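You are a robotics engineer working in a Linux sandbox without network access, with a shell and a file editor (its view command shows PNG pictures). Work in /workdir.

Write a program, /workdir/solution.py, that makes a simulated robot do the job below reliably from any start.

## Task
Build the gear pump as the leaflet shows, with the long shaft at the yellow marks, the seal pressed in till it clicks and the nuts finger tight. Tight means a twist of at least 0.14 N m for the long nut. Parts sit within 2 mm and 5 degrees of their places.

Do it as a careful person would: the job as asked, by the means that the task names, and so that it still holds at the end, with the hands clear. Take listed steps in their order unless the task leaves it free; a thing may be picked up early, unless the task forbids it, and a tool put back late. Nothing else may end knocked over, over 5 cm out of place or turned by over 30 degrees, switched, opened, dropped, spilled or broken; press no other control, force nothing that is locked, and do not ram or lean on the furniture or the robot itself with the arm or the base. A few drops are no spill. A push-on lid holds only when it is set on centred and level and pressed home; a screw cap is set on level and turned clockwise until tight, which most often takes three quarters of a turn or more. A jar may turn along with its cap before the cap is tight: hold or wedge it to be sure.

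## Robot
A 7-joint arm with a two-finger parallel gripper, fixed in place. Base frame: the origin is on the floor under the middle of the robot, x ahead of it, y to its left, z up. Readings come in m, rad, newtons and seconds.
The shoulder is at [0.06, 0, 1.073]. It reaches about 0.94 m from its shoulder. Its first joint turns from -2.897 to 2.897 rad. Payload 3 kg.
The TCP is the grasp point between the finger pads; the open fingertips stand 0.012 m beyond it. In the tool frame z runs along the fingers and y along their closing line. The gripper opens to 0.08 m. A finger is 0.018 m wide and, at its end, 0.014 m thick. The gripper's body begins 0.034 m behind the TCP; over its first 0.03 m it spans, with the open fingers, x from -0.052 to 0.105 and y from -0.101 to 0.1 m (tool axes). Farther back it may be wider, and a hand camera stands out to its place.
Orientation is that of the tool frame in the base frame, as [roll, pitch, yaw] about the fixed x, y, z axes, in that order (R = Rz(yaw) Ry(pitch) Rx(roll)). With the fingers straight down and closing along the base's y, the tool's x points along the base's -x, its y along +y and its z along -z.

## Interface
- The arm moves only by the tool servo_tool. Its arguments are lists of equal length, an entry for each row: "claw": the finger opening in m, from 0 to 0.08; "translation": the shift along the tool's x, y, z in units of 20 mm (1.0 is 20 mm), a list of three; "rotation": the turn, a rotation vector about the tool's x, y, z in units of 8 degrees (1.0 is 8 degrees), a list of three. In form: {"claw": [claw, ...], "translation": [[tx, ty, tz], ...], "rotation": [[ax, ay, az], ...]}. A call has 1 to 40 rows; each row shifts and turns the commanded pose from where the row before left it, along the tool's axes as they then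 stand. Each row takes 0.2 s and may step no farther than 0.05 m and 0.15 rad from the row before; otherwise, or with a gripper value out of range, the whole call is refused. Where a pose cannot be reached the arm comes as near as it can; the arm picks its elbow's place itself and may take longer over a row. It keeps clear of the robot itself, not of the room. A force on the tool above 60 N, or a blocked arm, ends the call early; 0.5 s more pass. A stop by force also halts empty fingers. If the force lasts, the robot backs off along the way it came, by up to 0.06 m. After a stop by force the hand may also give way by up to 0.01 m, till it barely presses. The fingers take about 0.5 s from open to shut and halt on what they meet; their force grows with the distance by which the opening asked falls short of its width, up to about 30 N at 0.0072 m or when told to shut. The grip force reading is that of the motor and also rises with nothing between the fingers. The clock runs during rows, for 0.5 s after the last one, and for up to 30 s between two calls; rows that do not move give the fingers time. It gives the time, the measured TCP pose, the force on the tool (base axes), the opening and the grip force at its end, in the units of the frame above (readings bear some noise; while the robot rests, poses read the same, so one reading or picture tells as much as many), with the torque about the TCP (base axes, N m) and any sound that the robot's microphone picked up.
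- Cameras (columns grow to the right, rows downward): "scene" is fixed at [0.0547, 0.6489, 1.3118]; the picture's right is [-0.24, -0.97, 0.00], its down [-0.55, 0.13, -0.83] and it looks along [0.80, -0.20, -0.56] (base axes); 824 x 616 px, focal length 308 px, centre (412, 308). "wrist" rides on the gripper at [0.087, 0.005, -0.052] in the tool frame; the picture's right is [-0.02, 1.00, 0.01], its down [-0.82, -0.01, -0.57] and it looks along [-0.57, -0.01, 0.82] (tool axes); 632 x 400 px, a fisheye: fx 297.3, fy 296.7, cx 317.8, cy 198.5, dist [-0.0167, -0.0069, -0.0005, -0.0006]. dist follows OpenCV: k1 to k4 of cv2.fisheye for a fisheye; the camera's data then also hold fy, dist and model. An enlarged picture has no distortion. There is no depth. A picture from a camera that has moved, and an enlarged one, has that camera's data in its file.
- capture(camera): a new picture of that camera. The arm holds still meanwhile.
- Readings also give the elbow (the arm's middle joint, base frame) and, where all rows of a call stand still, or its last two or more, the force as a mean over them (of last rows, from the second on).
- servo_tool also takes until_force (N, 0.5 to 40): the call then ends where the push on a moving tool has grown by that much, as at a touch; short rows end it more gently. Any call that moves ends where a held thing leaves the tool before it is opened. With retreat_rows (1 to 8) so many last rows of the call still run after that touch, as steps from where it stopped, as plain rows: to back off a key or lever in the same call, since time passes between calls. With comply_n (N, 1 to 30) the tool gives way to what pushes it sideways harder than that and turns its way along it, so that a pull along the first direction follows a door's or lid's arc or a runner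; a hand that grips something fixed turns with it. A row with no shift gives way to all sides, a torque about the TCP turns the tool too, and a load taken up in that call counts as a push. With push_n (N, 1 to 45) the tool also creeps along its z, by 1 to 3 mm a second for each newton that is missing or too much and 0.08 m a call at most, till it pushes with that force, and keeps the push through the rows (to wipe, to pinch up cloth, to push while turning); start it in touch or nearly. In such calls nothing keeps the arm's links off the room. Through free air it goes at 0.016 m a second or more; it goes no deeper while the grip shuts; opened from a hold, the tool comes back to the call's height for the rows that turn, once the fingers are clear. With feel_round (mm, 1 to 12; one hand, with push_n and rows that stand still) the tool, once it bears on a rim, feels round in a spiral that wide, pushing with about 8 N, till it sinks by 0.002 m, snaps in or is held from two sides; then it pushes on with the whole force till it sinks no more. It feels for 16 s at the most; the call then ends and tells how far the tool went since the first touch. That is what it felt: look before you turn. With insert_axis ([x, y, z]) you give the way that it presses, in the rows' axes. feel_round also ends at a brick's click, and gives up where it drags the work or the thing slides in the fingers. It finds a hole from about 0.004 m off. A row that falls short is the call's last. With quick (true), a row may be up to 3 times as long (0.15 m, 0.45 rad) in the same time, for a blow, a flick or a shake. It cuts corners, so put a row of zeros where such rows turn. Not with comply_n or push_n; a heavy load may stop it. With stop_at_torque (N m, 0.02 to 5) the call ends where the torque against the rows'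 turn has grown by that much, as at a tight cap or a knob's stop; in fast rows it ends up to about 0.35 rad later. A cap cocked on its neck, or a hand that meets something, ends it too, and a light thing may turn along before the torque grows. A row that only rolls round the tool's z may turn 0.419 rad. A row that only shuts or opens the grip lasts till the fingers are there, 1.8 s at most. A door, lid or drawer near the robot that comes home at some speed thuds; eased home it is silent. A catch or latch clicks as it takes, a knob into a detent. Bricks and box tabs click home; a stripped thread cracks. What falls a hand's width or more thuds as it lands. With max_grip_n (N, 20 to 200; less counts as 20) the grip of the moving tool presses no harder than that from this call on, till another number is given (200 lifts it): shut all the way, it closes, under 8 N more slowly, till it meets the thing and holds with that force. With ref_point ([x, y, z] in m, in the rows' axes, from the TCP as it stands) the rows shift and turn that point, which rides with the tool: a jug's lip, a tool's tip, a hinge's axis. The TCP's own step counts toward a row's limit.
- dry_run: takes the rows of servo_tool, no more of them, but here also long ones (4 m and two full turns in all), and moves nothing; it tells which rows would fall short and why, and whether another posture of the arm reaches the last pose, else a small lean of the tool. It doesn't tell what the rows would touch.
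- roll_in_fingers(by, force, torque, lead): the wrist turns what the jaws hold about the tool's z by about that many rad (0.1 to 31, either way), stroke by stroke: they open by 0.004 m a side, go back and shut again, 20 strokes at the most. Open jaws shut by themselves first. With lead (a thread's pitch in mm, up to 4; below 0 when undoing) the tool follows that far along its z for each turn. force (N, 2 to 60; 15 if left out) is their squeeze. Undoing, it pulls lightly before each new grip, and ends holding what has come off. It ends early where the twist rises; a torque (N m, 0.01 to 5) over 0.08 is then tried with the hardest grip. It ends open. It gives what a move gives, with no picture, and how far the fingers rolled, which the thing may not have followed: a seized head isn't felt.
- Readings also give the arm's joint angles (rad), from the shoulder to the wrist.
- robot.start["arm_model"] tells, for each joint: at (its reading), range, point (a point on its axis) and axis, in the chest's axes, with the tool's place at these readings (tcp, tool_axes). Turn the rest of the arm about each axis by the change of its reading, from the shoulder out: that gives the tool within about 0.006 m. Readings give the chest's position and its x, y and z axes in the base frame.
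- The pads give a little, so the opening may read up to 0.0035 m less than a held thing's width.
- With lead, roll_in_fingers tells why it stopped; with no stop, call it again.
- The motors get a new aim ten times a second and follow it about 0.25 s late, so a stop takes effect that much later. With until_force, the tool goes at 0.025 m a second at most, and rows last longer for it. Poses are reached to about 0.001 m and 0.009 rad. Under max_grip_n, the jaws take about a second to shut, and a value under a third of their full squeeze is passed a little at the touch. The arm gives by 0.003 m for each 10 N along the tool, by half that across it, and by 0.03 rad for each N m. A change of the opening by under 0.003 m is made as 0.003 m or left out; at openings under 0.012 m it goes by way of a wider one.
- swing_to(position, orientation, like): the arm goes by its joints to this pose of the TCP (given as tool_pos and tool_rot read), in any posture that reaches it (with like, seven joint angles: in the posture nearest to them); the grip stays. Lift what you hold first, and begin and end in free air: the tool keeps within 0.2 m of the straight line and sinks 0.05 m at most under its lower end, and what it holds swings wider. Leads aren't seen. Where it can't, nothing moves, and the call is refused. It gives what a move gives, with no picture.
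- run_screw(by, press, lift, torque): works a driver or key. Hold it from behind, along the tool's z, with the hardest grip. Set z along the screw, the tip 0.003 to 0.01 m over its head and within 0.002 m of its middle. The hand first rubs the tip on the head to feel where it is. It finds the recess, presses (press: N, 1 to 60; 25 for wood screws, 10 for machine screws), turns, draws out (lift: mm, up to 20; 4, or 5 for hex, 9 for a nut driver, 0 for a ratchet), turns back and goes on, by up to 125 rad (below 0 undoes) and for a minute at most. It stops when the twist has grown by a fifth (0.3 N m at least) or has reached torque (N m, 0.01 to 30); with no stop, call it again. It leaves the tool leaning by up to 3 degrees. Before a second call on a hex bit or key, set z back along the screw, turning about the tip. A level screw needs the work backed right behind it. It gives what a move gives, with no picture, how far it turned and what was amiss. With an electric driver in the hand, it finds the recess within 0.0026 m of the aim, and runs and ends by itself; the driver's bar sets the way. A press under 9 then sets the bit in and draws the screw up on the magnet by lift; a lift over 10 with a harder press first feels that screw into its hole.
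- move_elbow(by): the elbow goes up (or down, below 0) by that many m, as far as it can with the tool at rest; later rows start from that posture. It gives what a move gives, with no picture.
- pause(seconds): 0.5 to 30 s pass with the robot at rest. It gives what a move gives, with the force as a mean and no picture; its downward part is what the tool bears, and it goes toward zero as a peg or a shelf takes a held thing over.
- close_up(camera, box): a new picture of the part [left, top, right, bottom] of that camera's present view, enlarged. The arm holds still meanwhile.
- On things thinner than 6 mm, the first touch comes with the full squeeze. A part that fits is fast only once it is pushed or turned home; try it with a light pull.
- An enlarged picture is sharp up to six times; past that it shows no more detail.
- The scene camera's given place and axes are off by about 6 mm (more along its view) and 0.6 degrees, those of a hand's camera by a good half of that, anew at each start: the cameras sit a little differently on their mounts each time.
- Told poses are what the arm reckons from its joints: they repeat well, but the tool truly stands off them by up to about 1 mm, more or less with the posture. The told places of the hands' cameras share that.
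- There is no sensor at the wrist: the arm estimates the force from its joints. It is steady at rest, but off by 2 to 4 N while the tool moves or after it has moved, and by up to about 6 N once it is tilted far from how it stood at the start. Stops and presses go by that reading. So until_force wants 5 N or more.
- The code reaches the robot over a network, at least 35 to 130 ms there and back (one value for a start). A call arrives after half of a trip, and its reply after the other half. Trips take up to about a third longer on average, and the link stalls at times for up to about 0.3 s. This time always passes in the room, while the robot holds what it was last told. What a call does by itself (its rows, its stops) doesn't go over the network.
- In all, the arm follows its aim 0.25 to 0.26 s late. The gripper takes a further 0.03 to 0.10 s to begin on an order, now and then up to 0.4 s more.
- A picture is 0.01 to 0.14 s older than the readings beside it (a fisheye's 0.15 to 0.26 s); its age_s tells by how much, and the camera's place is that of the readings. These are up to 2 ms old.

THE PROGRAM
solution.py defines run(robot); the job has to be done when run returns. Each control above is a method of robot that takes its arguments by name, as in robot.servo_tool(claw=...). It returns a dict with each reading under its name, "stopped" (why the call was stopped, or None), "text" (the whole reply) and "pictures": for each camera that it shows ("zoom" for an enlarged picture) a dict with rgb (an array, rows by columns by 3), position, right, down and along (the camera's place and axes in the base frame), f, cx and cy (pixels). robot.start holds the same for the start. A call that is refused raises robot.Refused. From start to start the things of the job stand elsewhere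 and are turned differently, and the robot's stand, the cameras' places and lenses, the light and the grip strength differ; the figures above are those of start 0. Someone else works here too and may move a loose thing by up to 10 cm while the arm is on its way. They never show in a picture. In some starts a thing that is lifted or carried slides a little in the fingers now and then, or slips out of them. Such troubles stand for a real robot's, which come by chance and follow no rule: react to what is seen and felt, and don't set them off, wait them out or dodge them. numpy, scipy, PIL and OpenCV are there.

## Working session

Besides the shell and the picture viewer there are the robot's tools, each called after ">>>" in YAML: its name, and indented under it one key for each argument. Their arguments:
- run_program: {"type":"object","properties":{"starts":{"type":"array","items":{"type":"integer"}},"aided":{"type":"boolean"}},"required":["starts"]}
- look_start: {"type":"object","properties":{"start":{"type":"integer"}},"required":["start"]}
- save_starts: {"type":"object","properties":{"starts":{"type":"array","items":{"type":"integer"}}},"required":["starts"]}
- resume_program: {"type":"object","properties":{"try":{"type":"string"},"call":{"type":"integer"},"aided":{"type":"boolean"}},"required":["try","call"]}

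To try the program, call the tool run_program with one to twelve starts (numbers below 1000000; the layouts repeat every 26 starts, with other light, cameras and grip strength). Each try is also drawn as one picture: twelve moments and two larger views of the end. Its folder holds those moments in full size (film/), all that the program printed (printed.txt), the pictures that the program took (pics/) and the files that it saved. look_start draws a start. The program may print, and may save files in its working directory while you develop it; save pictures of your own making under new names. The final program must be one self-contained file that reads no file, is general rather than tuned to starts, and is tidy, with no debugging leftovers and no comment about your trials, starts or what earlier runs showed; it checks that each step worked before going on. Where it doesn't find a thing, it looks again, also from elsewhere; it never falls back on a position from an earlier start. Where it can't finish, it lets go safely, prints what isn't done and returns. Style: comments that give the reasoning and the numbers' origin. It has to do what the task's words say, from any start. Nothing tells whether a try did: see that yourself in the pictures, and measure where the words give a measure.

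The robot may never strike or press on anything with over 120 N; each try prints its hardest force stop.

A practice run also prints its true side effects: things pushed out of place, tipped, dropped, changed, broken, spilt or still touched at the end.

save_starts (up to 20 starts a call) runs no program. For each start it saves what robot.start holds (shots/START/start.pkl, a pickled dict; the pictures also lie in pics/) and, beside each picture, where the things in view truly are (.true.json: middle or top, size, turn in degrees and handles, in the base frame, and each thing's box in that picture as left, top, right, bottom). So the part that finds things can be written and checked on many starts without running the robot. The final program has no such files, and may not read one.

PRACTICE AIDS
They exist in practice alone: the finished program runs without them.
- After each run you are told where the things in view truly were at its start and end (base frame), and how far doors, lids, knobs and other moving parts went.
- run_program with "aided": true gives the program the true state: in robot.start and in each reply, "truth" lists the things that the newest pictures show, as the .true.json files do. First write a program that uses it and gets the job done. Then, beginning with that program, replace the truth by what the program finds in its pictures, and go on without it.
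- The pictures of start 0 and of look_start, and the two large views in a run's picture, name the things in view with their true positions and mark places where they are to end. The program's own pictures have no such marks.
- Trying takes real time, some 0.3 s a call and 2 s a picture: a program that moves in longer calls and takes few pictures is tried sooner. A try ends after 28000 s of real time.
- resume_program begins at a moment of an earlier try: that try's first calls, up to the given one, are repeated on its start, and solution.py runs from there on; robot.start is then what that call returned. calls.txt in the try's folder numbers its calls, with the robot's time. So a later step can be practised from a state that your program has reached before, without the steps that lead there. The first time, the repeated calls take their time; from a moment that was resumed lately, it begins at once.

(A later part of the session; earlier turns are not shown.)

```bash
cd /workdir && cat src/30_*.py src/40_*.py
```

```text
# ------------------------------------------------------------------ vision

DIRECTIONS = 8  # edge directions told apart, 22.5 degrees each


def camera_pose(picture):
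    u, _, vt = np.linalg.svd(np.c_[picture["right"], picture["down"], picture["along"]])
    return Pose(np.array(picture["position"]) * 1000, u @ vt)


def showing(outline, eye):
    """The points and tangents of an outline that show from eye, given in the outline's frame."""
    points, tangents, radius = outline[:, :3], outline[:, 3:6], outline[:, 12:]
    sight = unit(eye - points)
    across = np.cross(tangents, sight)
    # A face within 12 degrees of edge-on is too narrow for its two edges to be told apart.
    facing = np.minimum((outline[:, 6:9] * sight).sum(1), (outline[:, 9:12] * sight).sum(1))
    shows = np.where(radius[:, 0] == 0, facing > 0.2, (norm(across, axis=1) > 0.2) & (facing > -0.5))
    return (points + unit(across) * radius)[shows], tangents[shows]


class View:
    """An enlarged picture: these have no distortion, so a pinhole describes them."""

    def __init__(self, picture, correction):
        self.rgb = picture["rgb"]
        self.blockers = []  # boxes that hide what lies in or behind them
        self.told = camera_pose(picture)
        self.pose = self.told.nudged(correction)
        self.f = picture["f"]
        self.centre = np.array([picture["cx"], picture["cy"]]) - 0.5
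        self.size = np.array(self.rgb.shape[1::-1])
        self.smooth = cv2.GaussianBlur(self.rgb.astype(np.float32), (0, 0), 0.8)
        self.pyramid = []

    def project(self, points):
        q = (points - self.pose.p) @ self.pose.R
        return self.centre + self.f * q[..., :2] / np.maximum(q[..., 2:], 1)

    def rays(self, pixels):
        return np.c_[(pixels - self.centre) / self.f, np.ones(len(pixels))] @ self.pose.R.T

    def on_level(self, pixels, z):
        rays = self.rays(pixels)
        return self.pose.p + rays * (z - self.pose.p[2]) / np.minimum(rays[:, 2:], -0.05)

    def inside(self, pixels, margin=4):
        return ((pixels > margin) & (pixels < self.size - 1 - margin)).all(-1)

    def sees(self, points):
        seen = self.inside(self.project(points))
        for blocker in self.blockers:
            seen &= ~blocker.hides(self.pose.p, points)
        return seen

    def colours(self, pixels):
        at = pixels.astype(np.float32).reshape(-1, pixels.shape[-2], 2)
        found = cv2.remap(self.smooth, at, None, cv2.INTER_CUBIC, borderMode=cv2.BORDER_REPLICATE)
        return found.reshape(pixels.shape[:-1] + (3,))

    def edge_map(self, level):
        """For each direction, how surely (0 to 255) such an edge runs within about 2**level pixels."""
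        if not self.pyramid:
            gx, gy = (cv2.Sobel(self.smooth, -1, dx, 1 - dx, scale=0.25) for dx in (1, 0))
            xx, xy, yy = (cv2.transform(a * b, np.full((1, 3), 1 / 3)) for a, b in ((gx, gx), (gx, gy), (gy, gy)))
            faint = 16 + 6 * np.median((xx + yy)[::4, ::4])  # most pixels are blank, so their median is the grain
            layers = []
            for a in np.arange(DIRECTIONS) * 2 * np.pi / DIRECTIONS:
                match = (np.cos(a) * (yy - xx) - 2 * np.sin(a) * xy).clip(0) / (xx + yy + faint)
                layers.append((255 * match ** 2).astype(np.uint8))
            for _ in range(7):
                self.pyramid.append(np.array([cv2.GaussianBlur(m, (3, 3), 0) for m in layers]))
                layers = [cv2.dilate(m, np.ones((3, 3)))[::2, ::2] for m in layers]
        return self.pyramid[level]

    def agreement(self, pixels, directions, tolerance):
        """The share of an outline (last axis) that lies within about tolerance pixels of a like edge."""
        level = int(np.clip(np.round(np.log2(max(tolerance, 1))), 0, 6))
        edges = self.edge_map(level)
        at = (pixels / 2 ** level + 0.5).astype(np.int32).clip(0, np.array(edges.shape[:0:-1]) - 1)
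        return (edges[directions, at[..., 1], at[..., 0]] * self.inside(pixels)).mean(-1) / 255

    def trace(self, pose, points, tangents):
        """Where the points of a placed outline fall, and which way its edges run there."""
        pixels = self.project(pose @ points)
        return pixels, unit(self.project(pose @ (points + tangents * 0.05)) - pixels)

    def nearest_edges(self, pixels, normals, reach):
        """How far along each normal the nearest edge lies, in pixels; NaN where there is none."""
        steps = np.arange(-reach - 1.5, reach + 1.6, 0.5)
        profile = self.colours(pixels[:, None] + normals[:, None] * steps[:, None])
        slope = np.sqrt(((profile[:, 2:] - profile[:, :-2]) ** 2).mean(2))
        before, here, after = slope[:, :-2], slope[:, 1:-1], slope[:, 2:]
        peaks = (here >= before) & (here > after) & (here > 2) & self.inside(pixels)[:, None]
        offsets = steps[2:-2] + 0.25 * (before - after) / np.minimum(before - 2 * here + after, -1e-6)
        best = np.arange(len(pixels)), (peaks * np.sqrt(here) * np.exp(-(steps[2:-2] / reach) ** 2)).argmax(1)
        return np.where(peaks[best], offsets[best], np.nan)


def direction_bins(along):
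    return np.round(np.arctan2(along[:, 1], along[:, 0]) / np.pi * DIRECTIONS).astype(int) % DIRECTIONS


def visible(views, pose, outline):
    """For each view that shows some of the outline: the view, those points, their tangents and their share."""
    for view in views:
        points, tangents = showing(outline, pose.inv() @ view.pose.p)
        seen = view.sees(pose @ points)
        if seen.sum() > 5:
            yield view, points[seen], tangents[seen], seen.mean()


def match(views, pose, outline, tolerance=0.15):
    """How well (0 to 1) the outline, which is true to about 0.15 mm, fits; a view with little of it counts for less."""
    total = 0.0
    for view, points, tangents, share in visible(views, pose, outline):
        pixels, along = view.trace(pose, points, tangents)
        near = tolerance * view.f / norm(pose.p - view.pose.p)
        total += view.agreement(pixels, direction_bins(along), near) * min(1, 3 * share)
    return total / max(1, len(views))


def search(views, pose, outline, spread, samples):
    """The best pose in a cloud that shrinks round its best members (the cross-entropy method)."""
    random = np.random.default_rng(0)
    cloud = random.normal(size=(samples, 6)) * spread
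    centre = np.zeros(6)
    for _ in range(12):
        turns = Rotation.from_rotvec(cloud[:, 3:] / 1000).as_matrix()
        score, blur = -0.002 * ((cloud / spread) ** 2).sum(1), 0
        for view, points, tangents, _ in visible(views, pose.nudged(centre), outline):
            some = random.permutation(len(points))[:120]
            along = view.trace(pose.nudged(centre), points[some], tangents[some])[1]
            pixels = view.project(pose @ (points[some] @ turns.transpose(0, 2, 1) + cloud[:, None, :3]))
            scatter = pixels[:50].std(0).mean()
            score += view.agreement(pixels, direction_bins(along), scatter / 4) / len(views)
            blur = max(blur, scatter)
        best = cloud[np.argsort(-score)[:max(20, samples // 40)]]
        centre = best[0]
        if blur < 1.5:
            break
        steps = random.normal(size=(samples, len(best))) @ (best - best.mean(0)) / np.sqrt(len(best))
        cloud = best[random.integers(len(best) // 2, size=samples)] + 0.7 * steps
        cloud[0] = centre
    return pose.nudged(centre)


def polish(views, pose, outline, prior, spread):
    """Gauss-Newton on the distances to the nearest edges, with Cauchy weights against stray ones."""
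    for reach in (3, 3, 2, 2, 1.5, 1.5):
        rows, errors = [np.diag(1 / spread)], [-(prior.inv() @ pose).twist() / spread]
        for view, points, tangents, _ in visible(views, pose, outline):
            pixels, along = view.trace(pose, points, tangents)
            normals = along[:, ::-1] * (1, -1)
            offsets = view.nearest_edges(pixels, normals, reach)
            slopes = [((view.project(pose.nudged(d * 0.01) @ points) - pixels) * normals).sum(1) for d in np.eye(6)]
            found = np.isfinite(offsets)
            weights = 1 / np.hypot(1, offsets[found] * 3 / reach)
            rows.append(np.array(slopes).T[found] * 100 * weights[:, None])
            errors.append(offsets[found] * weights)
        pose = pose.nudged(np.linalg.lstsq(np.vstack(rows), np.concatenate(errors), rcond=None)[0])
    return pose


def fit(views, guess, outline, spread, samples=1000):
    """The outline's pose and its match; spread is the guess's uncertainty, in mm and mrad in its own axes."""
    spread = np.array(spread, float)
    pose = polish(views, search(views, guess, outline, spread, samples), outline, guess, spread)
    return pose, match(views, pose, outline)


def yellow_patches(rgb, least_area):
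    """Contours of the bright yellow patches that lie on a dark ground, as the jig's marks do."""
    r, g, b = cv2.split(cv2.GaussianBlur(rgb.astype(np.float32), (0, 0), 0.8))
    yellowness = (np.minimum(r, 1.2 * g) - b) / (r + g + b + 60)  # a ratio, so that dim light does no harm
    for level in (0.2, 0.12, 0.28):  # for neutral, bluish and yellowish light
        for contour in cv2.findContours((yellowness > level).astype(np.uint8), cv2.RETR_LIST, cv2.CHAIN_APPROX_NONE)[0]:
            if least_area < cv2.contourArea(contour) < 100 * least_area:
                inner = cv2.drawContours(np.zeros(r.shape, np.uint8), [contour], 0, 1, -1)
                rim = cv2.dilate(inner, np.ones((9, 9))) > cv2.dilate(inner, np.ones((3, 3)))
                if np.median(g[rim]) < 0.6 * np.median(g[inner > 0]):
                    yield contour[:, 0].astype(np.float32)


def jig_guesses(view, scale):
    """Level poses of the jig that explain a pair of yellow triangles; their spacing gives the distance."""
    marks, triangles = MARKS * scale, []
    for patch in yellow_patches(view.rgb, 150):
        area, corners = cv2.minEnclosingTriangle(patch[:, None])
        if cv2.contourArea(patch) > 0.8 * area:
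            triangles.append(view.on_level(corners[:, 0], view.pose.p[2] - 1) - view.pose.p)
    between = marks[1].mean(0) - marks[0].mean(0)
    for first, second in itertools.permutations(triangles, 2):
        seen = second.mean(0) - first.mean(0)
        depth, R = norm(between) / norm(seen), rot(Z * (heading(seen) - heading(between)))
        jig = Pose(view.pose.p + first.mean(0) * depth - R @ np.r_[marks[0].mean(0), MARK_HEIGHT * scale], R)
        corners = jig.inv() @ (view.pose.p + np.r_[first, second] * depth)
        if norm(corners[:, None, :2] - marks.reshape(-1, 2), axis=2).min(1).max() < 4:
            yield jig


def right_colour(view, kind, pose):
    """Brass and the seal's rubber are at least 0.24 warm, all else 0.1 at most; black parts are half as light as the mat."""
    core = spokes(12) * (kind.size[0] / 2 - 1.5) + Z * np.tile((-0.1, 0.2, 0.5), 4)[:, None] * kind.height
    r, g, b = view.colours(view.project(pose @ core)).T
    warm, dark = r - b > 0.16 * (r + g + b), g < 0.75 * np.median(view.rgb[::16, ::16, 1])
    right = warm if kind.name in ("bush", "seal") else ~warm & dark if kind.name in ("dowel", "washer") else ~warm
    return right.mean() > 0.45 or right.any() and right.sum() > 0.45 * view.sees(pose @ core).sum()


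def sightings(view, kind, orientations, z):
    """Scores and rough poses of likely parts with their middles near height z.

    Within a cell of about 45 mm the perspective hardly changes, so one template is slid over each cell.
    """
    pixel = (view.pose.p[2] - z) / -view.pose.axis[2] / view.f
    level = int(np.clip(np.round(np.log2(kind.blur / pixel)), 1, 5))
    shrink = 2 ** level
    cell, reach = int(45 / pixel / shrink), int(norm(kind.size) / pixel / shrink)
    edges = view.edge_map(level).astype(np.int16)
    edges -= edges.sum(0, dtype=np.int16) // (2 * DIRECTIONS)  # print and clutter have edges every way
    edges = np.pad(edges, [(0, 0)] + [(reach, reach + cell)] * 2)
    windows = np.lib.stride_tricks.sliding_window_view(edges, (cell, cell), (1, 2))
    for corner in grid(*(range(0, n // shrink, cell) for n in view.size)).astype(int):
        low, high = corner + reach // 2, corner + cell + 3 * reach // 2
        if (edges[:, low[1]:high[1], low[0]:high[0]] > 80).sum() < 2 * reach:
            continue
        centre, best = view.on_level((corner + cell // 2)[None] * shrink, z)[0], (0.12, None)
        for R in orientations:
            pose = Pose(centre, R)
            pixels, along = view.trace(pose, *showing(kind.sketch, pose.inv() @ view.pose.p))
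            at = (np.round(pixels / shrink).astype(int) + reach - cell // 2).clip(0, np.array(windows.shape[2:0:-1]) - 1)
            scores = windows[direction_bins(along), at[:, 1], at[:, 0]].sum(0, dtype=np.int32) / (255 * len(at) + 1)
            if scores.max() > best[0]:
                found = corner + np.unravel_index(scores.argmax(), scores.shape)[::-1]
                pose = Pose(view.on_level(found[None] * shrink, z)[0], R)
                best = (scores.max(), pose) if right_colour(view, kind, pose) else best
        if best[1]:
            yield best

# ------------------------------------------------------------------ the arm


class Trouble(Exception):
    """The job cannot go on; the message says what was seen or felt."""


class Setback(Trouble):
    """An attempt did not work, but another one may."""


class Lost(Setback):
    """A part is not where it was thought to be."""


def surface(low, high, step):
    points = grid(*(span(a, b, step) for a, b in zip(low, high)))
    return points[((points == low) | (points == high)).any(1)]


# The hand in the tool's frame, measured on pictures of it: the body in three widening layers, the cable
# block, the camera, its bracket, the wrist's handle and the round wrist itself.
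HAND = np.vstack([surface(low, high, step) for low, high, step in (
    ((-18, -102, -33), (18, 102, -33), 6), ((-20, -102, -48), (20, 102, -48), 7), ((-25, -102, -62), (25, 102, -62), 8),
    ((-54, -17, -80), (-29, 17, -43), 7), ((71, -10, -85), (112, 20, -45), 8), ((30, -17, -72), (72, 20, -72), 8),
    ((-105, -22, -150), (-45, 22, -118), 22))] + [spokes(20) * 48 + Z * z for z in (-97, -135, -175, -220)])
FINGER = np.r_[surface((-9, 0, -6), (9, 13.5, 12), 4.5), grid((-10, -5, 0, 5, 10), (17.5,), (-11,)),
               grid((-10, -5, 0, 5, 10), (21,), (-16,)), surface((-11, 0, -21), (11, 25, -21), 5.5)]


def hand_points(*openings):
    finger = np.vstack([FINGER + Y * opening / 2 for opening in openings])
    return np.r_[HAND, finger, finger * (1, -1, 1)]


class Arm:
    """The robot's controls in millimetres and whole poses."""

    def __init__(self, robot, start):
        self.robot, self.sounds = robot, ""
        self.note(start)
        self.aim, self.claw = self.pose, min(80.0, self.width)
        self.lens = start["pictures"]["wrist"]
        self.mount = self.pose.inv() @ camera_pose(self.lens)
        self.correction = np.zeros(6)  # of the hand camera's told place, found by calibration
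        model, chest = start["arm_model"], np.array(start["chest position"])
        self.home, self.limits, self.axes = (np.array(model[key]) for key in ("at", "range", "axis"))
        self.pivots = (np.array(model["point"]) + chest) * 1000
        self.tool_at_home = Pose((np.array(model["tcp"]) + chest) * 1000, np.array(model["tool_axes"]).T)
        self.shoulder = self.pivots[0]

    def note(self, reply):
        self.reply = reply
        self.pose = Pose(np.array(reply["tool_pos"]) * 1000, Rotation.from_euler("xyz", reply["tool_rot"]).as_matrix())
        self.joints = np.array(reply["joint angles"])
        self.width = reply["grip_width"] * 1000
        self.force, self.moment = np.array(reply["contact_force"]), np.array(reply["moment"])
        self.sounds += "".join(line for line in reply.get("text", "").splitlines() if line.startswith("heard"))

    def kinematics(self, joints):
        """The tool's pose, the Jacobian (lengths in units of 300 mm, to weigh like angles) and the joints' places."""
        link, axes, pivots = Pose(), [], []
        for axis, pivot, turn in zip(self.axes, self.pivots, joints - self.home):
            axes.append(link.R @ axis)
            pivots.append(link @ pivot)
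            R = link.R @ rot(axis * turn)
            link = Pose(pivots[-1] - R @ pivot, R)
        tool = link @ self.tool_at_home
        return tool, np.c_[np.cross(axes, tool.p - pivots) / 300, axes].T, pivots

    def posture(self, pose):
        """Joint angles that reach the pose with the elbow upright, or None."""
        bearing = heading(pose.p - self.shoulder)
        middle = self.limits[6].mean()
        roll = wrap(bearing + np.pi / 2 - heading(pose.R[:, 1]) - middle) + middle
        joints, free = np.array([bearing, 0.5, 0, 1.7, 0, 0.9, roll]), [0, 1, 3, 4, 5, 6]
        for _ in range(20):
            tool, jacobian, _ = self.kinematics(joints)
            error = np.r_[(pose.p - tool.p) / 300, rotvec(pose.R @ tool.R.T)]
            if norm(error) < 1e-3:
                # The elbow is straight at 0.47 rad; near there the arm cannot follow small moves.
                within = (joints > self.limits[:, 0] + 0.1) & (joints < self.limits[:, 1] - 0.1)
                return joints if within.all() and joints[3] > 0.62 else None
            slopes = jacobian[:, free]
            step = np.linalg.solve(slopes.T @ slopes + 1e-4 * np.eye(6), slopes.T @ error)
            joints[free] += step / max(1, abs(step).max() / 0.4)
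        return None

    def stretched(self, pose):
        """The pose, leant outward as little as brings it within reach, and its joint angles or None."""
        outward = unit(np.cross(pose.p - self.shoulder, Z))
        for lean in (0, 0.04, 0.1, 0.2):
            leant = Pose(pose.p, rot(outward * lean) @ pose.R)
            joints = self.posture(leant)
            if joints is not None:
                return leant, joints
        return pose, None

    def forearm(self, joints):
        """Points under the wrist and the forearm, which are up to 65 mm in radius."""
        pivots = self.kinematics(joints)[2]
        line = np.linspace(pivots[5], pivots[3], 12)[:8]
        return (line[:, None] + 65 * unit(grid((-1, 0, 1), (-1, 0, 1), (-0.7,)))).reshape(-1, 3)

    def swing(self, pose, joints):
        """By the joints, for long ways through free air: unlike rows, this keeps the elbow from drifting."""
        angles = Rotation.from_matrix(pose.R).as_euler("xyz")
        try:
            self.note(self.robot.swing_to(position=(pose.p / 1000).tolist(), orientation=angles.tolist(), like=joints.tolist()))
        except self.robot.Refused:  # then rows have to trace the same way
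            way = [self.kinematics(between)[0] for between in np.linspace(self.joints, joints, 7)[1:-1]]
            return next(filter(None, map(self.move, way + [pose])), None)
        self.aim = self.pose if self.reply["stopped"] else pose
        return self.reply["stopped"]

    def follow(self, poses, claws=None, **options):
        """One row for each pose; returns why the call stopped early, or None."""
        claws = [self.claw] * len(poses) if claws is None else claws
        steps = [before.inv() @ after for before, after in zip([self.aim] + poses, poses)]
        self.note(self.robot.servo_tool(claw=[claw / 1000 for claw in claws],
                                        translation=[(step.p / 20).round(7).tolist() for step in steps],
                                        rotation=[(rotvec(step.R) / np.radians(8)).round(7).tolist() for step in steps],
                                        **options))
        # Rows add to the commanded pose, which a stop resets to the measured one.
        self.aim, self.claw = self.pose if self.reply["stopped"] else poses[-1], claws[-1]
        return self.reply["stopped"]

    def move(self, pose, step=20.0, claw=None, rest=0, **options):
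        """In a straight line by rows of step mm, then still for rest rows."""
        self.claw = self.claw if claw is None else float(min(claw, 80))
        shift, spin = pose.p - self.aim.p, rotvec(self.aim.R.T @ pose.R)
        n = int(np.clip(np.ceil(max(norm(shift) / step, norm(spin) / 0.12)), 1, 40 - rest))
        poses = [self.aim.turned(spin * i / n) + shift * i / n for i in range(1, n)]
        return self.follow(poses + [pose] * (1 + rest), **options)

    def press(self, goal, limit, step=3.0):
        """Down the vertical through goal till there, a click, or limit newtons sink it no more; returns the way left.

        Under load the arm gives as if it turned about its shoulder, 0.7 mm for each newton at full reach,
        which would cock whatever it pushes. So the aim leads by that turn, and what error is left is trimmed.
        """
        hinge = np.cross(Z, goal.p - self.shoulder)
        shift, spin, idle, stalls = np.zeros(3), np.zeros(3), self.force[2], 0
        left, self.sounds = self.pose.p[2] - goal.p[2], ""
        for _ in range(int(left / step) + 40):
            load = self.force[2] - idle
            if left < 0.4 or stalls == 3:
                break
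            line = goal + Z * left
            error, twist = line.p - self.pose.p, rotvec(line.R @ self.pose.R.T)
            # The joints stick within 0.3 mm and 4 mrad; trimming that would only make them hunt.
            shift = (shift + 0.6 * (error - error.clip(-0.15, 0.15))).clip(-2.5, 2.5)
            spin = (spin + 0.5 * (twist - twist.clip(-0.004, 0.004))).clip(-0.015, 0.015)
            lag = self.pose.p[2] - self.aim.p[2]
            more = np.clip(0.5 * (limit - load), -step, step if load > 8 else min(step, left + 0.5))
            lead = 0.85 * (lag + more) if load > 4 else 0.0
            sag = rot(hinge * lead / (hinge @ hinge))
            aim = Pose(self.shoulder + sag @ (line.p - self.shoulder) + shift, rot(spin) @ sag @ line.R)
            stopped = self.move(aim + Z * (lead - lag - more), step=3, rest=1)
            was, left = left, self.pose.p[2] - goal.p[2]
            stalls = stalls + 1 if self.force[2] - idle > limit - 3 and was - left < 0.3 else 0
            if stopped or self.sounds:
                break
        self.move(goal + Z * max(left, 0), step=5, rest=1)
        return left

    def roll(self, by, torque, lead):
        self.note(self.robot.roll_in_fingers(by=by, force=15, torque=torque, lead=lead))
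        self.aim, self.claw = self.pose, self.width
        return self.reply["text"]

    def jaws(self, opening):
        self.move(self.aim, claw=opening, rest=2)

    def rest(self):
        """The arm creeps for about a second after a move, and a picture is up to 0.26 s old."""
        self.note(self.robot.pause(seconds=0.8))

    @property
    def camera(self):
        return self.pose @ self.mount.nudged(self.correction)

    def facing(self, point, R, distance):
        """The pose with the tool's axes R from which the hand camera looks straight at the point."""
        return Pose(point - R @ (self.mount @ (Z * distance)), R)

    def bend(self, off):
        """How many pixels from the middle the fisheye draws a ray that is off rad from its axis."""
        return self.lens["f"] * off * (1 + sum(k * off ** (2 * i + 2) for i, k in enumerate(self.lens["dist"])))

    def sight(self, pixel):
        """The direction in which a pixel of the hand camera looks."""
        offset, angles = pixel - (self.lens["cx"], self.lens["cy"]), span(0, 1.4, 0.02)
        off = np.interp(norm(offset), self.bend(angles), angles)
        return self.camera.R @ np.r_[unit(offset) * np.sin(off), np.cos(off)]

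    def zoom(self, point, radius):
        """An enlarged picture from the hand camera of what lies within radius of the point."""
        lens, ray = self.lens, self.camera.inv() @ point
        size = np.array(lens["rgb"].shape[1::-1])
        half = np.clip(lens["f"] * np.arctan(radius / norm(ray)), size[0] / 12, size[1] / 2)  # sharp up to 6 times
        centre = ((lens["cx"], lens["cy"]) + self.bend(angle(ray, Z)) * unit(ray[:2])).clip(half, size - half)
        reply = self.robot.close_up(camera="wrist", box=np.r_[centre - half, centre + half].astype(int).tolist())
        view = View(reply["pictures"]["zoom"], self.correction)
        self.pose = view.told @ self.mount.inv()  # so that the picture and the pose are of one moment
        gap = self.width / 2 + 1
        for side in (1, -1):
            view.blockers += [box(self.pose, (-9, side * gap, -6), (9, side * (gap + 13), 12)),
                              box(self.pose, (-10, side * (gap + 2), -34), (10, side * (gap + 23), -6))]
        view.blockers.append(box(self.pose, (-17, -101, -90), (17, 101, -34)))
        return view
```

```bash
cd /workdir && cat src/50_*.py src/60_*.py
```

```text
# ------------------------------------------------------------------ what is on the bench

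# The board with what is built onto it, in the frame of a jig that stands in its place there. A prism is:
# u, v, its turn, its two half sides, the radius by which it is grown all round, and the height of its top.
MAT_PRISM = (0, -96, 0, 398, 159, 0, MAT)
FIXTURES = ([(251.5, 7, 0, 104, 13, 0, -21)]  # the rack
            + [(u + side, 12, 0, 3.5, 18, 0, -34) for u in (-175, -315) for side in (-24, 24)]  # rails under the plates
            + [(u, -184, 0, 0, 0, 7, -34) for u in (-329, -277, -226, -174)])  # pegs under the washers
JIG_PRISMS = [(0, 0, 0, 80, 60, 0, -24.5), (0, 0, 0, 52, 29, 0, 0)] + [(*at, 0, 0, 0, 4, STUD_TOP) for at in STUDS]
LEAFLET = 87  # the leaflet's foot is at least this far behind the jig's middle
GOOD_MATCH = 0.33  # bare ground gives less than this, a part that is half hidden more
SURE_MATCH = 0.6  # print and parts of another kind give less than this
CLOSE_MATCH = 0.47  # and less than this from close by


@dataclass(eq=False)
class Part:
    kind: Kind
    pose: Pose
    match: float = 1.0

    def corners(self):
        """Points on the rims of its bulk."""
        rim = np.c_[rectangle(1, 1), np.zeros(4)] if self.kind.slab else spokes(12)
        return self.pose @ np.vstack([(rim + Z * end) * size / 2 + Z * z for z, size in self.kind.solids for end in (1, -1)])

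    def prisms(self):
        R = self.pose.R
        for z, size in self.kind.solids:
            x, y, middle = self.pose @ (Z * z)
            if self.kind.slab:
                yaw = heading(R[:, 0])
                half = abs(rot(-Z * yaw) @ R) @ size / 2
                yield x, y, yaw, half[0], half[1], 0, middle + half[2]
            else:
                r, half, upright, level = size[0] / 2, size[2] / 2, abs(R[2, 2]), norm(R[:2, 2])
                yield x, y, heading(R[:, 2]), half * level, r - r * upright, r * upright, middle + half * upright + r * level

    def shown(self, views):
        """From each of up to three standpoints, the view that shows most of it; none unless there are two."""
        best = {}
        within = [view for view in views if view.inside(view.project(self.pose.p), 15)]
        for view, _, _, share in sorted(visible(within, self.pose, self.kind.sketch), key=lambda seen: -seen[3]):
            if share > 0.3:
                best.setdefault(next((eye for eye in best if norm(eye - view.pose.p) < 20), tuple(view.pose.p)), view)
        return list(best.values())[:3] if len(best) > 1 else []

    def refitted(self, views, shift, spin=60, tilt=0):
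        """The part as the views show it, within about shift mm, and spin and tilt mrad, of its pose."""
        kind, shift = self.kind, np.broadcast_to(shift, 3)
        pose, quality = fit(views, self.pose, kind.outline, np.r_[shift, 1, 1, spin if kind.period else 1])
        if tilt:
            # A thin part's tilt toward the camera is hard to see, so it is believed only if it fits clearly better.
            other = fit(views, self.pose, kind.outline, np.r_[shift, tilt, tilt, spin if kind.period else 1])
            if other[1] > quality + (0.06 if kind.size[0] < 25 else 0):
                pose, quality = other
        return Part(kind, pose, quality)

    def recognised(self, views, shift, spin):
        """The same for a loose part, which also has to have the right colour in at least half of the views."""
        seen = self.refitted(views, shift, spin, self.kind.wobble)
        seen.match *= 2 * sum(right_colour(view, seen.kind, seen.pose) for view in views) >= len(views)
        return seen

    def ends(self):
        """Its pose with each end that may be taken for the top; a round part's y axis is made level."""
        for pose in (self.pose, self.pose.turned(X * np.pi))[:1 + self.kind.two_way]:
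            if pose.axis[2] > -0.4:
                yield pose if self.kind.slab or self.kind.name == "nut" else pose.turned(Z * heading(pose.R[2]))

    def overlaps(self, other):
        """Whether two sightings cannot both be true."""
        small, large = sorted((self, other), key=lambda part: part.kind.size[0])
        return (abs(large.pose.inv() @ small.pose.p) < large.kind.size / 2 + small.kind.size[1] / 3 + Z * 20).all()


class Relief:
    """The top surface of everything on the table, as upright prisms."""

    def __init__(self, prisms, leaflet, table):
        self.prisms, self.leaflet, self.table = np.array(prisms), leaflet, table

    def level_with(self, foot):
        """A part that was seen from close by tells the height of its support better than the distant jig does."""
        self.prisms[abs(self.prisms[:, 6] - foot) < 3, 6] = foot
        self.table = foot if abs(self.table - foot) < 3 else self.table

    def gaps(self, points, prisms):
        x, y, yaw, half_x, half_y, radius, _ = prisms.T
        dx, dy = points[:, :1] - x, points[:, 1:2] - y
        along, across = dx * np.cos(yaw) + dy * np.sin(yaw), dy * np.cos(yaw) - dx * np.sin(yaw)
        return np.hypot((abs(along) - half_x).clip(0), (abs(across) - half_y).clip(0)) - radius

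    def depth(self, points, margin):
        """How far the points must rise to clear all that stands within margin of them; below 0 they are clear."""
        near = self.gaps(points.mean(0)[None], self.prisms)[0] < norm(np.ptp(points[:, :2], axis=0)) + margin
        prisms = self.prisms[near]
        tops = np.where(self.gaps(points, prisms) <= margin, prisms[:, 6], self.table).max(1, initial=self.table)
        # The leaflet is a card 250 mm high that leans back by 29 degrees.
        leaflet = ((self.leaflet.inv() @ points)[:, 1] / 0.55).clip(0, 260)
        return (np.maximum(tops, self.table + leaflet) - points[:, 2]).max()


class Bench:
    """Where the jig, the board and the parts are."""

    def __init__(self, jig, scale):
        self.jig, self.board, self.scale = jig, jig, scale
        self.kinds = {kind.name: kind.at_scale(scale) for kind in KINDS}
        self.loose, self.fitted, self.leaflet = [], [], LEAFLET

    def on_board(self, u, v, z=MAT):
        return self.board @ (np.array([u, v, z]) * self.scale)

    def on_jig(self, place, z):
        return self.jig @ Pose(np.r_[place, z] * self.scale)

    def placed(self, frame, prisms):
        for u, v, yaw, *sizes, top in prisms:
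            x, y, z = frame @ (np.array([u, v, top]) * self.scale)
            yield (x, y, yaw + heading(frame.R[:, 0]), *np.array(sizes) * self.scale, z)

    def relief(self, without=None):
        prisms = [*self.placed(self.board, [MAT_PRISM] + FIXTURES), *self.placed(self.jig, JIG_PRISMS)]
        prisms += [prism for part in self.loose + self.fitted if part is not without for prism in part.prisms()]
        relief = Relief(prisms, self.board @ Pose(Y * self.leaflet), self.on_board(0, 0, TABLE)[2])
        if without:
            relief.level_with(without.corners()[:, 2].min())
        return relief

    def stack(self):
        """The height of the pump's top face over the rear cover's."""
        return sum(part.kind.height for part in self.fitted if part.kind.slab)

    def blockers(self):
        """The pump, its foot, the rack and the studs, a little shrunk so that what lies on them still shows."""
        s = self.scale
        return [box(self.jig, np.array([-51, -28, -25]) * s, (51 * s, 28 * s, self.stack() - 2.5)),
                box(self.jig, np.array([-79, -59, -42]) * s, np.array([79, 59, -27.5]) * s),
                box(self.board, np.array([149, -5, -45]) * s, np.array([354, 19, -22]) * s),
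                *(Box(self.on_jig(place, 29), np.array([3.5, 3.5, 30]) * s) for place in STUDS)]

    def move_jig(self, pose):
        for part in self.fitted:
            part.pose = pose @ self.jig.inv() @ part.pose
        self.jig = pose

    def missing(self, kind):
        needed = sum(step.name == kind.name for step in STEPS)
        return needed - sum(part.kind is kind for part in self.loose + self.fitted)

    def candidates(self, views, kind, lying):
        """Fits of the likeliest sightings, till enough of them are sure."""
        if self.missing(kind) <= 0:
            return []
        z = self.on_board(0, 0)[2] + kind.size[1 if lying else 2] / 2
        seen = [(score, pose, view) for view in views for score, pose in sightings(view, kind, kind.orientations(lying), z)]
        rough, parts = [], []
        for _, pose, view in sorted(seen, key=lambda sighting: -sighting[0])[:120]:
            # The table, the mat and the pegs are 8 mm apart in height; the other views tell which it lies on.
            for level in z + np.array([-8, 0, 8]) * self.scale:
                part = Part(kind, Pose(view.on_level(view.project(pose.p[None]), level)[0], pose.R))
                if self.vacant(part):
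                    rough.append(replace(part, match=match(part.shown(views), part.pose, kind.sketch, kind.blur)))
        for guess in sorted(rough, key=lambda part: -part.match):
            sure = [part for part in parts if part.match > SURE_MATCH]
            if len(parts) > (30 if len(sure) < self.missing(kind) else 2 * len(sure) + 2):
                break
            if not any(guess.overlaps(part) for part in sure):
                parts.append(guess.recognised(guess.shown(views), 1.5 * kind.blur, 80))
        return parts

    def vacant(self, part):
        """Whether a loose part can lie there: not in the pump, the jig's foot, the leaflet or another part."""
        u, v, z = self.jig.inv() @ part.pose.p / self.scale
        if abs(u) < 52 and abs(v) < 29 or abs(u) < 80 and abs(v) < 60 and z < -24 or v > 110:
            return False
        return not any(part.overlaps(other) for other in self.loose)


# ------------------------------------------------------------------ planning

RELEASE = 7  # how much wider than a part the fingers open to let it go, in mm


@dataclass
class Grasp:
    tool: Pose
    opening: float
    held: Part  # with its pose in the tool's frame


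def covered(held):
    """How much of a held part's height lies on both pads, which are 18 mm square."""
    kind, shares = held.kind, []
    for side in (0.5, -0.5):
        foot = (held.pose.inv() @ (0, side * kind.grip, 8)) * (1, 1, 0) * kind.slab
        x, _, z = (held.pose @ (foot + np.linspace(-0.5, 0.5, 100)[:, None] * Z * kind.height)).T
        shares.append(np.mean((abs(x) < 9) & (abs(z - 3) < 9)))
    return min(shares) * kind.height


class Planner:
    """Chooses poses for the hand. It always comes from above, so a pose that clears the relief can be reached."""

    def __init__(self, arm, bench):
        self.arm, self.bench = arm, bench

    def shortfall(self, relief, tool, openings, margin):
        """How much higher than the pose the hand has to stay; it is placed to about 0.7 mm."""
        return max(0.0, relief.depth(tool @ hand_points(*openings), margin) + 0.7)

    def reachable(self, relief, tool):
        joints = self.arm.posture(tool)
        return (joints is not None and relief.depth(self.arm.forearm(joints), 10) < -5
                and self.arm.posture(tool + Z * 35) is not None)

    def effort(self, tool):
        """Small for an upright hand that need not turn far from how it stands."""
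        return angle(tool.axis, -Z) + 0.1 * angle(tool.R[:, 1], self.arm.aim.R[:, 1])

    def hidden(self, relief, tool, part):
        """Whether a stud or the rack stands between the part and the camera while the hand hovers over this pose."""
        sight = np.linspace(part.pose.p + Z * part.kind.height / 2, tool @ self.arm.mount.p + Z * part.kind.hover, 30)
        return not part.kind.slab and relief.depth(sight[4:], 5) > 0

    def spins(self, kind):
        """The turns about its axis with which a part may go onto the jig."""
        if not kind.period:
            return span(0, 2 * np.pi, np.pi / 12)[1:]
        first = 0
        if kind.name == "idler gear":  # a gap has to face the drive gear's tooth, and the two turn against each other
            drive = next(part for part in self.bench.fitted if part.kind.name == "drive gear")
            first = kind.period / 2 - heading((self.bench.jig.inv() @ drive.pose).R[:, 0])
        return first + np.arange(0, 2 * np.pi - 0.01, kind.period)

    def seating(self, held, step):
        """The pose in which a held part goes home, and from how high it must slide there by itself; or None."""
        kind, relief, options = held.kind, self.bench.relief(), []
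        if angle(held.pose.axis, -Z) > kind.lean + 0.07 or norm(np.cross(held.pose.p - Z * 5, held.pose.axis)) > 8:
            return None
        for spin in self.spins(kind):
            seat = self.bench.on_jig(step.place, step.home).turned(Z * spin)
            tool = seat @ held.pose.inv()
            drop = self.shortfall(relief, tool, (kind.grip, kind.grip + RELEASE), 1.5)
            if drop < kind.drop:
                options.append((0.2 * drop + self.effort(tool) + 2 * self.hidden(relief, tool, Part(kind, seat)), seat, drop, tool))
        options.sort(key=lambda option: option[0])
        return next(((seat, drop) for _, seat, drop, tool in options if self.reachable(relief, tool)), None)

    def holds(self, part, fitting):
        """Costs and poses of the hand on the part, with the part's pose; for fitting, only those that are square enough."""
        kind = part.kind
        leans = [lean for lean in np.arange(-14, 15) * 0.15 if not fitting or abs(lean) <= kind.lean]
        spins = np.arange(0, 2 * np.pi - 0.01, np.pi if kind.slab else np.pi / 3 if kind.name == "nut" else np.pi / 12)
        # A part that lies close to something is taken off its middle.
        shifts = (0, -5, 5) if fitting or not kind.slab else (0, -30, 30)
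        rolls = np.array([0, -1, 1]) * (0.04 if fitting else 0.1) if kind.slab else (0,)
        for pose in part.ends():
            corners = np.pi / 6 * (kind.name == "nut" and pose.axis[2] < 0.7)  # a lying nut has no upright flats
            for spin, lean, shift, roll in itertools.product(spins + corners, leans, shifts, rolls):
                R = rot(X * roll) @ down(spin, lean)
                touch = rot(Z * spin) @ (shift, 0, (kind.height - kind.bite) / 2)
                tool = pose @ Pose(touch - R[:, 2] * (12 - kind.bite / 2), R)
                if tool.axis[2] < -0.6 and abs(tool.R[2, 1]) < (0.4 if kind.period else 0.15):
                    # A lean below 0 lowers the camera till it sees the part side-on and cannot tell its tilt.
                    yield self.effort(tool) + 2 * abs(roll) + 0.5 * bool(shift) - 2.5 * min(lean, 0), tool, pose

    def grips(self, part, fitting, origin=None):
        """The holds that are clear of all else, the roomiest first; origin is the part before a planned move."""
        kind, relief = part.kind, self.bench.relief(without=origin or part)
        holds = sorted(self.holds(part, fitting), key=lambda hold: hold[0] + self.hidden(relief, hold[1], part))
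        offered, full = set(), min(kind.bite, kind.height)
        for room, margin, least in ((16, 5, 0.7 * full), (12, 2, 0.7 * full), (7, 1, min(2.5, 0.6 * full))):
            for _, tool, pose in holds:
                tool = tool + Z * self.shortfall(relief, tool, (kind.grip, kind.grip + room), margin)
                held = Part(kind, tool.inv() @ pose)
                seat = tuple(np.r_[held.pose.p, held.pose.axis * 20, held.pose.R[:, 0] * 4 * bool(kind.period)].round())
                if seat not in offered and covered(held) >= least and self.reachable(relief, tool):
                    offered.add(seat)
                    yield Grasp(tool, kind.grip + room, held)

    def direct_grasp(self, part, step, origin=None):
        return next((grasp for grasp in self.grips(part, True, origin) if self.seating(grasp.held, step)), None)

    def grasp(self, part, step):
        """One from which the part can be fitted, or else stood somewhere for a second grip; or None."""
        others = itertools.islice(self.grips(part, False), 60)
        return self.direct_grasp(part, step) or next((grasp for grasp in others if self.berth(grasp.held, step, part)), None)

    def berth(self, held, step, origin=None):
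        """A pose on a free patch of the mat where the held part can be stood and then gripped squarely."""
        bench, kind, relief = self.bench, held.kind, self.bench.relief(without=origin)
        spots = [bench.on_board(u, v) for u, v in grid(span(-300, 300, 30), span(-210, -100, 20))]
        others = relief.prisms[1:]
        spots.sort(key=lambda spot: max(0, norm(spot - self.arm.shoulder) - 730) - relief.gaps(spot[None], others).min())
        # A squat part rights itself from a slant of 0.3 rad, which spares the hand that much of its pitch.
        squat = kind.height < kind.size[0]
        slants, drop = (0, 0.3, -0.3) if squat and not kind.slab else (0,), 9 if kind.height < kind.size[0] / 3 else 1
        for slant, spot in itertools.product(slants, spots[:12:3]):
            tools = []
            for yaw in span(0, 2 * np.pi, np.pi / 6)[1:]:
                tool = Pose(R=rot(Z * yaw) @ held.pose.R.T).turned(Y * slant)
                foot = np.r_[(tool @ held.pose.p)[:2], (tool @ held.corners())[:, 2].min()]
                tools.append(tool + (spot - foot))
            for tool in sorted(tools, key=self.effort):
                pose = tool @ held.pose
                if (relief.depth(tool @ held.corners(), 12) < 1.5 and self.shortfall(relief, tool, (kind.grip + RELEASE,), 4) < drop
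                        and self.reachable(relief, tool)):
                    standing = Pose(spot + Z * kind.height / 2, aligning(pose.axis, Z) @ pose.R)
                    if self.direct_grasp(Part(kind, standing), step, origin):
                        return pose
        return None

    def clear(self, tool, opening, without=None):
        relief = self.bench.relief(without)
        return self.shortfall(relief, tool, (opening,), 1) == 0 and self.reachable(relief, tool)

    def haul(self, part, step):
        """For a slab beyond reach: where the shut fingertips come down behind it, where they end, and its pose then."""
        kind, mat = part.kind, self.bench.on_board(0, 0)[2]
        outward = unit(part.pose.R[:, 1] * (1, 1, 0)) * np.sign(part.pose.R[:, 1] @ (part.pose.p - self.arm.shoulder))

        def behind(pose, gap, lean):
            brim = pose.p + outward * (kind.grip / 2 + gap) + Z * kind.height / 2
            tip = brim + (outward * np.tan(lean) - Z) * min(5, brim[2] - mat - 1.3)
            return Pose(tip, down(heading(outward), lean)) @ Pose((9, 0, -12))

        # A plate either stays level on its rails, which reach 18 mm from its middle, or comes right off them.
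        ends = part.pose + outward * -11, part.pose + (outward * -56 + Z * (mat + kind.height / 2 - part.pose.p[2]))
        for end, lean in itertools.product(ends, (0.3, 0.45, 0.6, 0.7, 0.8)):
            first, last = behind(part.pose, 5, lean), behind(end, 0, lean)
            if self.clear(first, 0) and self.clear(last, 0, part) and self.direct_grasp(Part(kind, end), step, part):
                return first, last, end
        return None

    def pinch(self, part):
        """A pose of the hand on a standing pin, with the fingers closing across their present line; or None."""
        tools = (tool for _, tool, _ in sorted(self.holds(part, True), key=lambda hold: hold[0]))
        return next((tool for tool in tools if abs(tool.R[:, 1] @ self.arm.aim.R[:, 1]) < 0.3 and self.clear(tool, 20)), None)

    def tamping(self, kind, step):
        """The pose and the opening with which the fingertips rest on a part that is home, or None."""
        bench, relief = self.bench, self.bench.relief()
        # They straddle what stands out of it: the shaft, the stud or the dowels.
        opening = (53 if kind.slab else {"seal": 12, "washer": 8}.get(kind.name, 0)) * bench.scale
        opening += 2 * (0 < opening < 20)
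        top = bench.on_jig(step.place, step.home) + Z * kind.height / 2
        tools = [top @ Pose(down(yaw, pitch) @ (9 * np.sign(pitch), 0, -12), down(yaw, pitch))
                 for yaw in span(0, 2 * np.pi, np.pi if kind.slab else np.pi / 6)[1:] for pitch in (0, -0.3)]
        return next(((tool, opening) for tool in sorted(tools, key=self.effort)
                     if self.shortfall(relief, tool, (opening,), 0.5) < 2 and self.reachable(relief, tool)), None)
```

```bash
cd /workdir && cat src/70_*.py
```

```text
# ------------------------------------------------------------------ getting about and looking


class Scout:
    """Carries the hand through free air, and keeps the bench's model true with the hand's camera."""

    def __init__(self, arm):
        self.arm, self.bench = arm, None
        self.held = None  # the part in the fingers, with its pose in the tool's frame

    def check(self, stopped=None):
        if self.held and self.arm.width < self.held.kind.grip / 2:
            part, self.held = self.held, None
            raise Lost(f"the {part.kind.name} slipped out of the fingers")
        if stopped:
            raise Setback(f"a move through free air ended early ({stopped})")

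    def load(self):
        """The points of the hand and of what it holds, in the tool's frame."""
        points = hand_points(self.arm.width)
        return np.r_[points, self.held.corners()] if self.held else points

    def raised(self, pose, level):
        """The pose with all of the hand above that level, and its joint angles or None."""
        for _ in range(2):
            pose, joints = self.arm.stretched(pose + Z * max(0, level - (pose @ self.load())[:, 2].min()))
        return pose, joints

    def rise(self, way):
        """Straight up, slowly at first, so that a part leaves its hole or the fingers a part without a jerk."""
        heights = [height for height in np.cumsum([2, 4, 7, 10] + [20] * 20) if height < way] + [way]
        self.check(self.arm.follow([self.arm.aim + Z * height for height in heights]))

    def travel(self, goal):
        """Up, and across to the goal or to above it."""
        arm, relief = self.arm, self.bench.relief()
        for room in (12, 25, 45, 75, 120):
            (start, first), (end, last) = (self.raised(pose, relief.prisms[:, 6].max() + room) for pose in (arm.aim, goal))
            if last is None:
                continue
            path = np.linspace(arm.joints if first is None else first, last, 25)[1:]
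            if all(relief.depth(arm.kinematics(joints)[0] @ self.load(), 8) < -9 for joints in path):
                if start.p[2] > arm.aim.p[2] + 1:
                    self.check(arm.move(start, step=25))
                self.check(arm.swing(end, last))
                return
        raise Setback("there is no clear way for the hand")

    def lower(self, goal):
        """Down among the parts; it ends at a light touch, in case something has been put there."""
        self.check(self.arm.move(goal, step=5, rest=2, until_force=10))

    def approach(self, goal, opening=None):
        arm = self.arm
        if norm((goal.p - arm.aim.p)[:2]) > 8 or norm(rotvec(goal.R @ arm.aim.R.T)) > 0.15:
            self.travel(goal)
        if opening is not None and opening != arm.claw:
            arm.jaws(opening)
        self.lower(goal)

    def look(self, point, radius):
        view = self.arm.zoom(point, radius)
        view.blockers += self.bench.blockers()
        return view

    def look_at(self, part):
        return self.look(part.pose.p, max(25, 0.7 * part.kind.size.max()))

    def perch(self, eye):
        """Puts the camera at eye, or nearer the robot, looking down with the open fingers 30 degrees off."""
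        arm, ahead = self.arm, self.bench.board.R[:, 1]
        for back, turn in itertools.product((0, 40, 80, 120), (0, -0.15, -0.3, -0.45, -0.6, -0.9, 0.5)):
            R = down(heading(ahead) + turn, 0.42)
            pose = Pose(eye - ahead * back - R @ arm.mount.p, R)
            if arm.posture(pose) is not None:
                self.travel(pose)
                return arm.jaws(80)
        raise Setback("the camera cannot be brought there")

    def find_jig(self):
        """Looks out and down from shoulder height, first the way the hand stands, then to either side."""
        arm, scale = self.arm, 0.96  # the middle of the kits' sizes
        ahead = heading(arm.pose.p - arm.shoulder)
        arm.move(arm.aim + Z * max(0, arm.shoulder[2] - arm.aim.p[2]), claw=80)
        for reach, turn in itertools.product((480, 560), (0, 0.6, -0.6, 1.2, -1.2)):
            pose = Pose(arm.shoulder, rot(Z * (ahead + turn))) @ Pose((reach, 0, 50), down(np.pi, 0.15))
            joints = arm.posture(pose)
            if joints is None or arm.swing(pose, joints):
                continue
            arm.rest()
            rgb, tried = arm.robot.capture(camera="wrist")["pictures"]["wrist"]["rgb"], []
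            for patch in yellow_patches(rgb, 12):
                if len(tried) < 6 and all(norm(patch.mean(0) - pixel) > 25 for pixel in tried):
                    tried.append(patch.mean(0))
                    view = arm.zoom(arm.camera.p + 450 * arm.sight(tried[-1]), 140)
                    for guess in jig_guesses(view, scale):
                        jig, quality = fit([view], guess, scaled(jig_outline(), scale), (4, 4, 8, 15, 15, 30), 2000)
                        # A drawing of the jig has no studs that stand up, and matches far less well.
                        if quality > 0.55 and norm(jig.p - arm.shoulder) < 1000:
                            return jig, scale
        raise Trouble("the jig with its yellow marks was not found")

    def calibrate(self):
        """Finds the jig, the kit's scale and the camera's true place from views all round the jig."""
        arm, outline, shots = self.arm, jig_outline(), []
        rough, scale = self.find_jig()
        jig, state, anchors = rough, np.r_[np.zeros(12), 100 * scale], outline[::9, :3]

        def errors(x):
            points = rough.nudged(x) @ (anchors * x[12] / 100)
            for view, _ in shots:
                view.pose = view.told.nudged(x[6:12])
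            misses = [(view.project(points) - pixels).ravel() * 200 / view.f for view, pixels in shots]
            return np.concatenate(misses + [x[6:12] * 0.05, [(x[12] - 96) * 0.05]])  # weak priors for the first views

        side, back = np.pi / 2, 2.9
        for yaw, pitch, distance in ((0, 0, 330), (0, 0, 220), (0, -0.3, 260), (-side, 0, 330), (-side, 0, 220),
                                     (-side, 0.4, 220), (side, 0, 330), (side, 0.4, 220), (side, 0, 220),
                                     (back, 0.6, 280), (back, 0.6, 200)):
            pose = arm.facing(jig.p, down(heading(-jig.R[:, 1]) + yaw, pitch), distance)
            if arm.posture(pose) is None:
                continue
            self.bench = Bench(jig, scale)
            self.travel(pose)
            arm.rest()
            view = arm.zoom(jig.p + Z * 10, 90)
            guesses = [jig, *itertools.islice(jig_guesses(view, scale), 2)]
            seen, quality = max((fit([view], guess, scaled(outline, scale), (3, 3, 3, 12, 12, 20)) for guess in guesses),
                                key=lambda result: result[1])
            if quality > 0.5:
                shots.append((view, view.project(seen @ (anchors * scale))))
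                solution = least_squares(errors, state, loss="cauchy" if len(shots) > 7 else "linear", f_scale=0.15)
                state = solution.x
                jig, arm.correction, scale = rough.nudged(state), state[6:12], state[12] / 100
        if len(shots) < 5 or solution.fun.std() > 1:
            raise Trouble("the views of the jig do not agree")
        self.bench = Bench(Pose(jig.p, aligning(jig.axis, Z) @ jig.R), scale)  # the table is level

    def survey(self, shift):
        """Pictures of strips across the board, each from above it and from the next strip toward the middle."""
        bench, views = self.bench, []
        stands = {u: (u, u - 190 * np.sign(u - 1)) for u in (-380, -190, 0, 190, 380)}
        for stand in stands:
            self.perch(bench.on_board(stand, shift - 95, MAT + 400))
            views += [self.look(bench.on_board(u, v), 120 * bench.scale) for u in stands if stand in stands[u] for v in (-205, 10)]
        return views

    def inspect(self, part):
        """A doubtful sighting, fitted again from half as far."""
        views = []
        for side in (-45, 45):
            self.perch(part.pose.p + self.bench.board.R @ (side, -45, 215))
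            views.append(self.look_at(part))
        return part.recognised(views, 2.5, 200)

    def take_stock(self, shift=0):
        """Forgets the parts that are no longer where they were, and looks for all that are missing."""
        bench, views = self.bench, self.survey(shift)
        for part in list(bench.loose):
            if part.shown(views) and part.refitted(part.shown(views), 1).match < GOOD_MATCH:
                bench.loose.remove(part)
        # Slabs come first, since their holes pass for small parts; a part is upright unless none is found so.
        slabs, small = ([kind for kind in bench.kinds.values() if kind.slab == slab] for slab in (True, False))
        for kinds, lying in ((slabs, False), (small, False), ([kind for kind in small if kind.name != "washer"], True)):
            doubts = []
            for part in sorted((part for kind in kinds for part in bench.candidates(views, kind, lying)), key=lambda part: -part.match):
                like = [other for other in doubts if other.kind is part.kind]
                if (part.match < GOOD_MATCH or bench.missing(part.kind) <= 0 or not bench.vacant(part)
                        or len(like) > 3 or any(part.overlaps(other) for other in like)):
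                    continue
                seen = part if part.match > SURE_MATCH + 0.1 * lying else self.inspect(part)
                (bench.loose if seen.match > CLOSE_MATCH else doubts).append(seen)

    def find_jig_again(self):
        """The jig is not fixed, and a part that goes in a little askew slides it along the mat."""
        bench, view = self.bench, self.look(self.bench.jig.p, 95)
        if self.held:
            pose = self.arm.pose @ self.held.pose
            view.blockers += [Box(pose @ Pose(Z * z), size / 2 + 1) for z, size in self.held.kind.solids]
        outline = scaled(jig_outline(), bench.scale)
        for guess, shift in itertools.chain([(bench.jig, 1), (bench.jig, 5)], ((guess, 5) for guess in jig_guesses(view, bench.scale))):
            level = Pose(np.r_[guess.p[:2], bench.board.p[2]], guess.R)
            pose, quality = fit([view], level, outline, (shift, shift, 0.3, 0.01, 0.01, 10 * shift))
            if quality > GOOD_MATCH + 0.1:
                return bench.move_jig(pose)
        raise Setback("the jig is not where it was")
```

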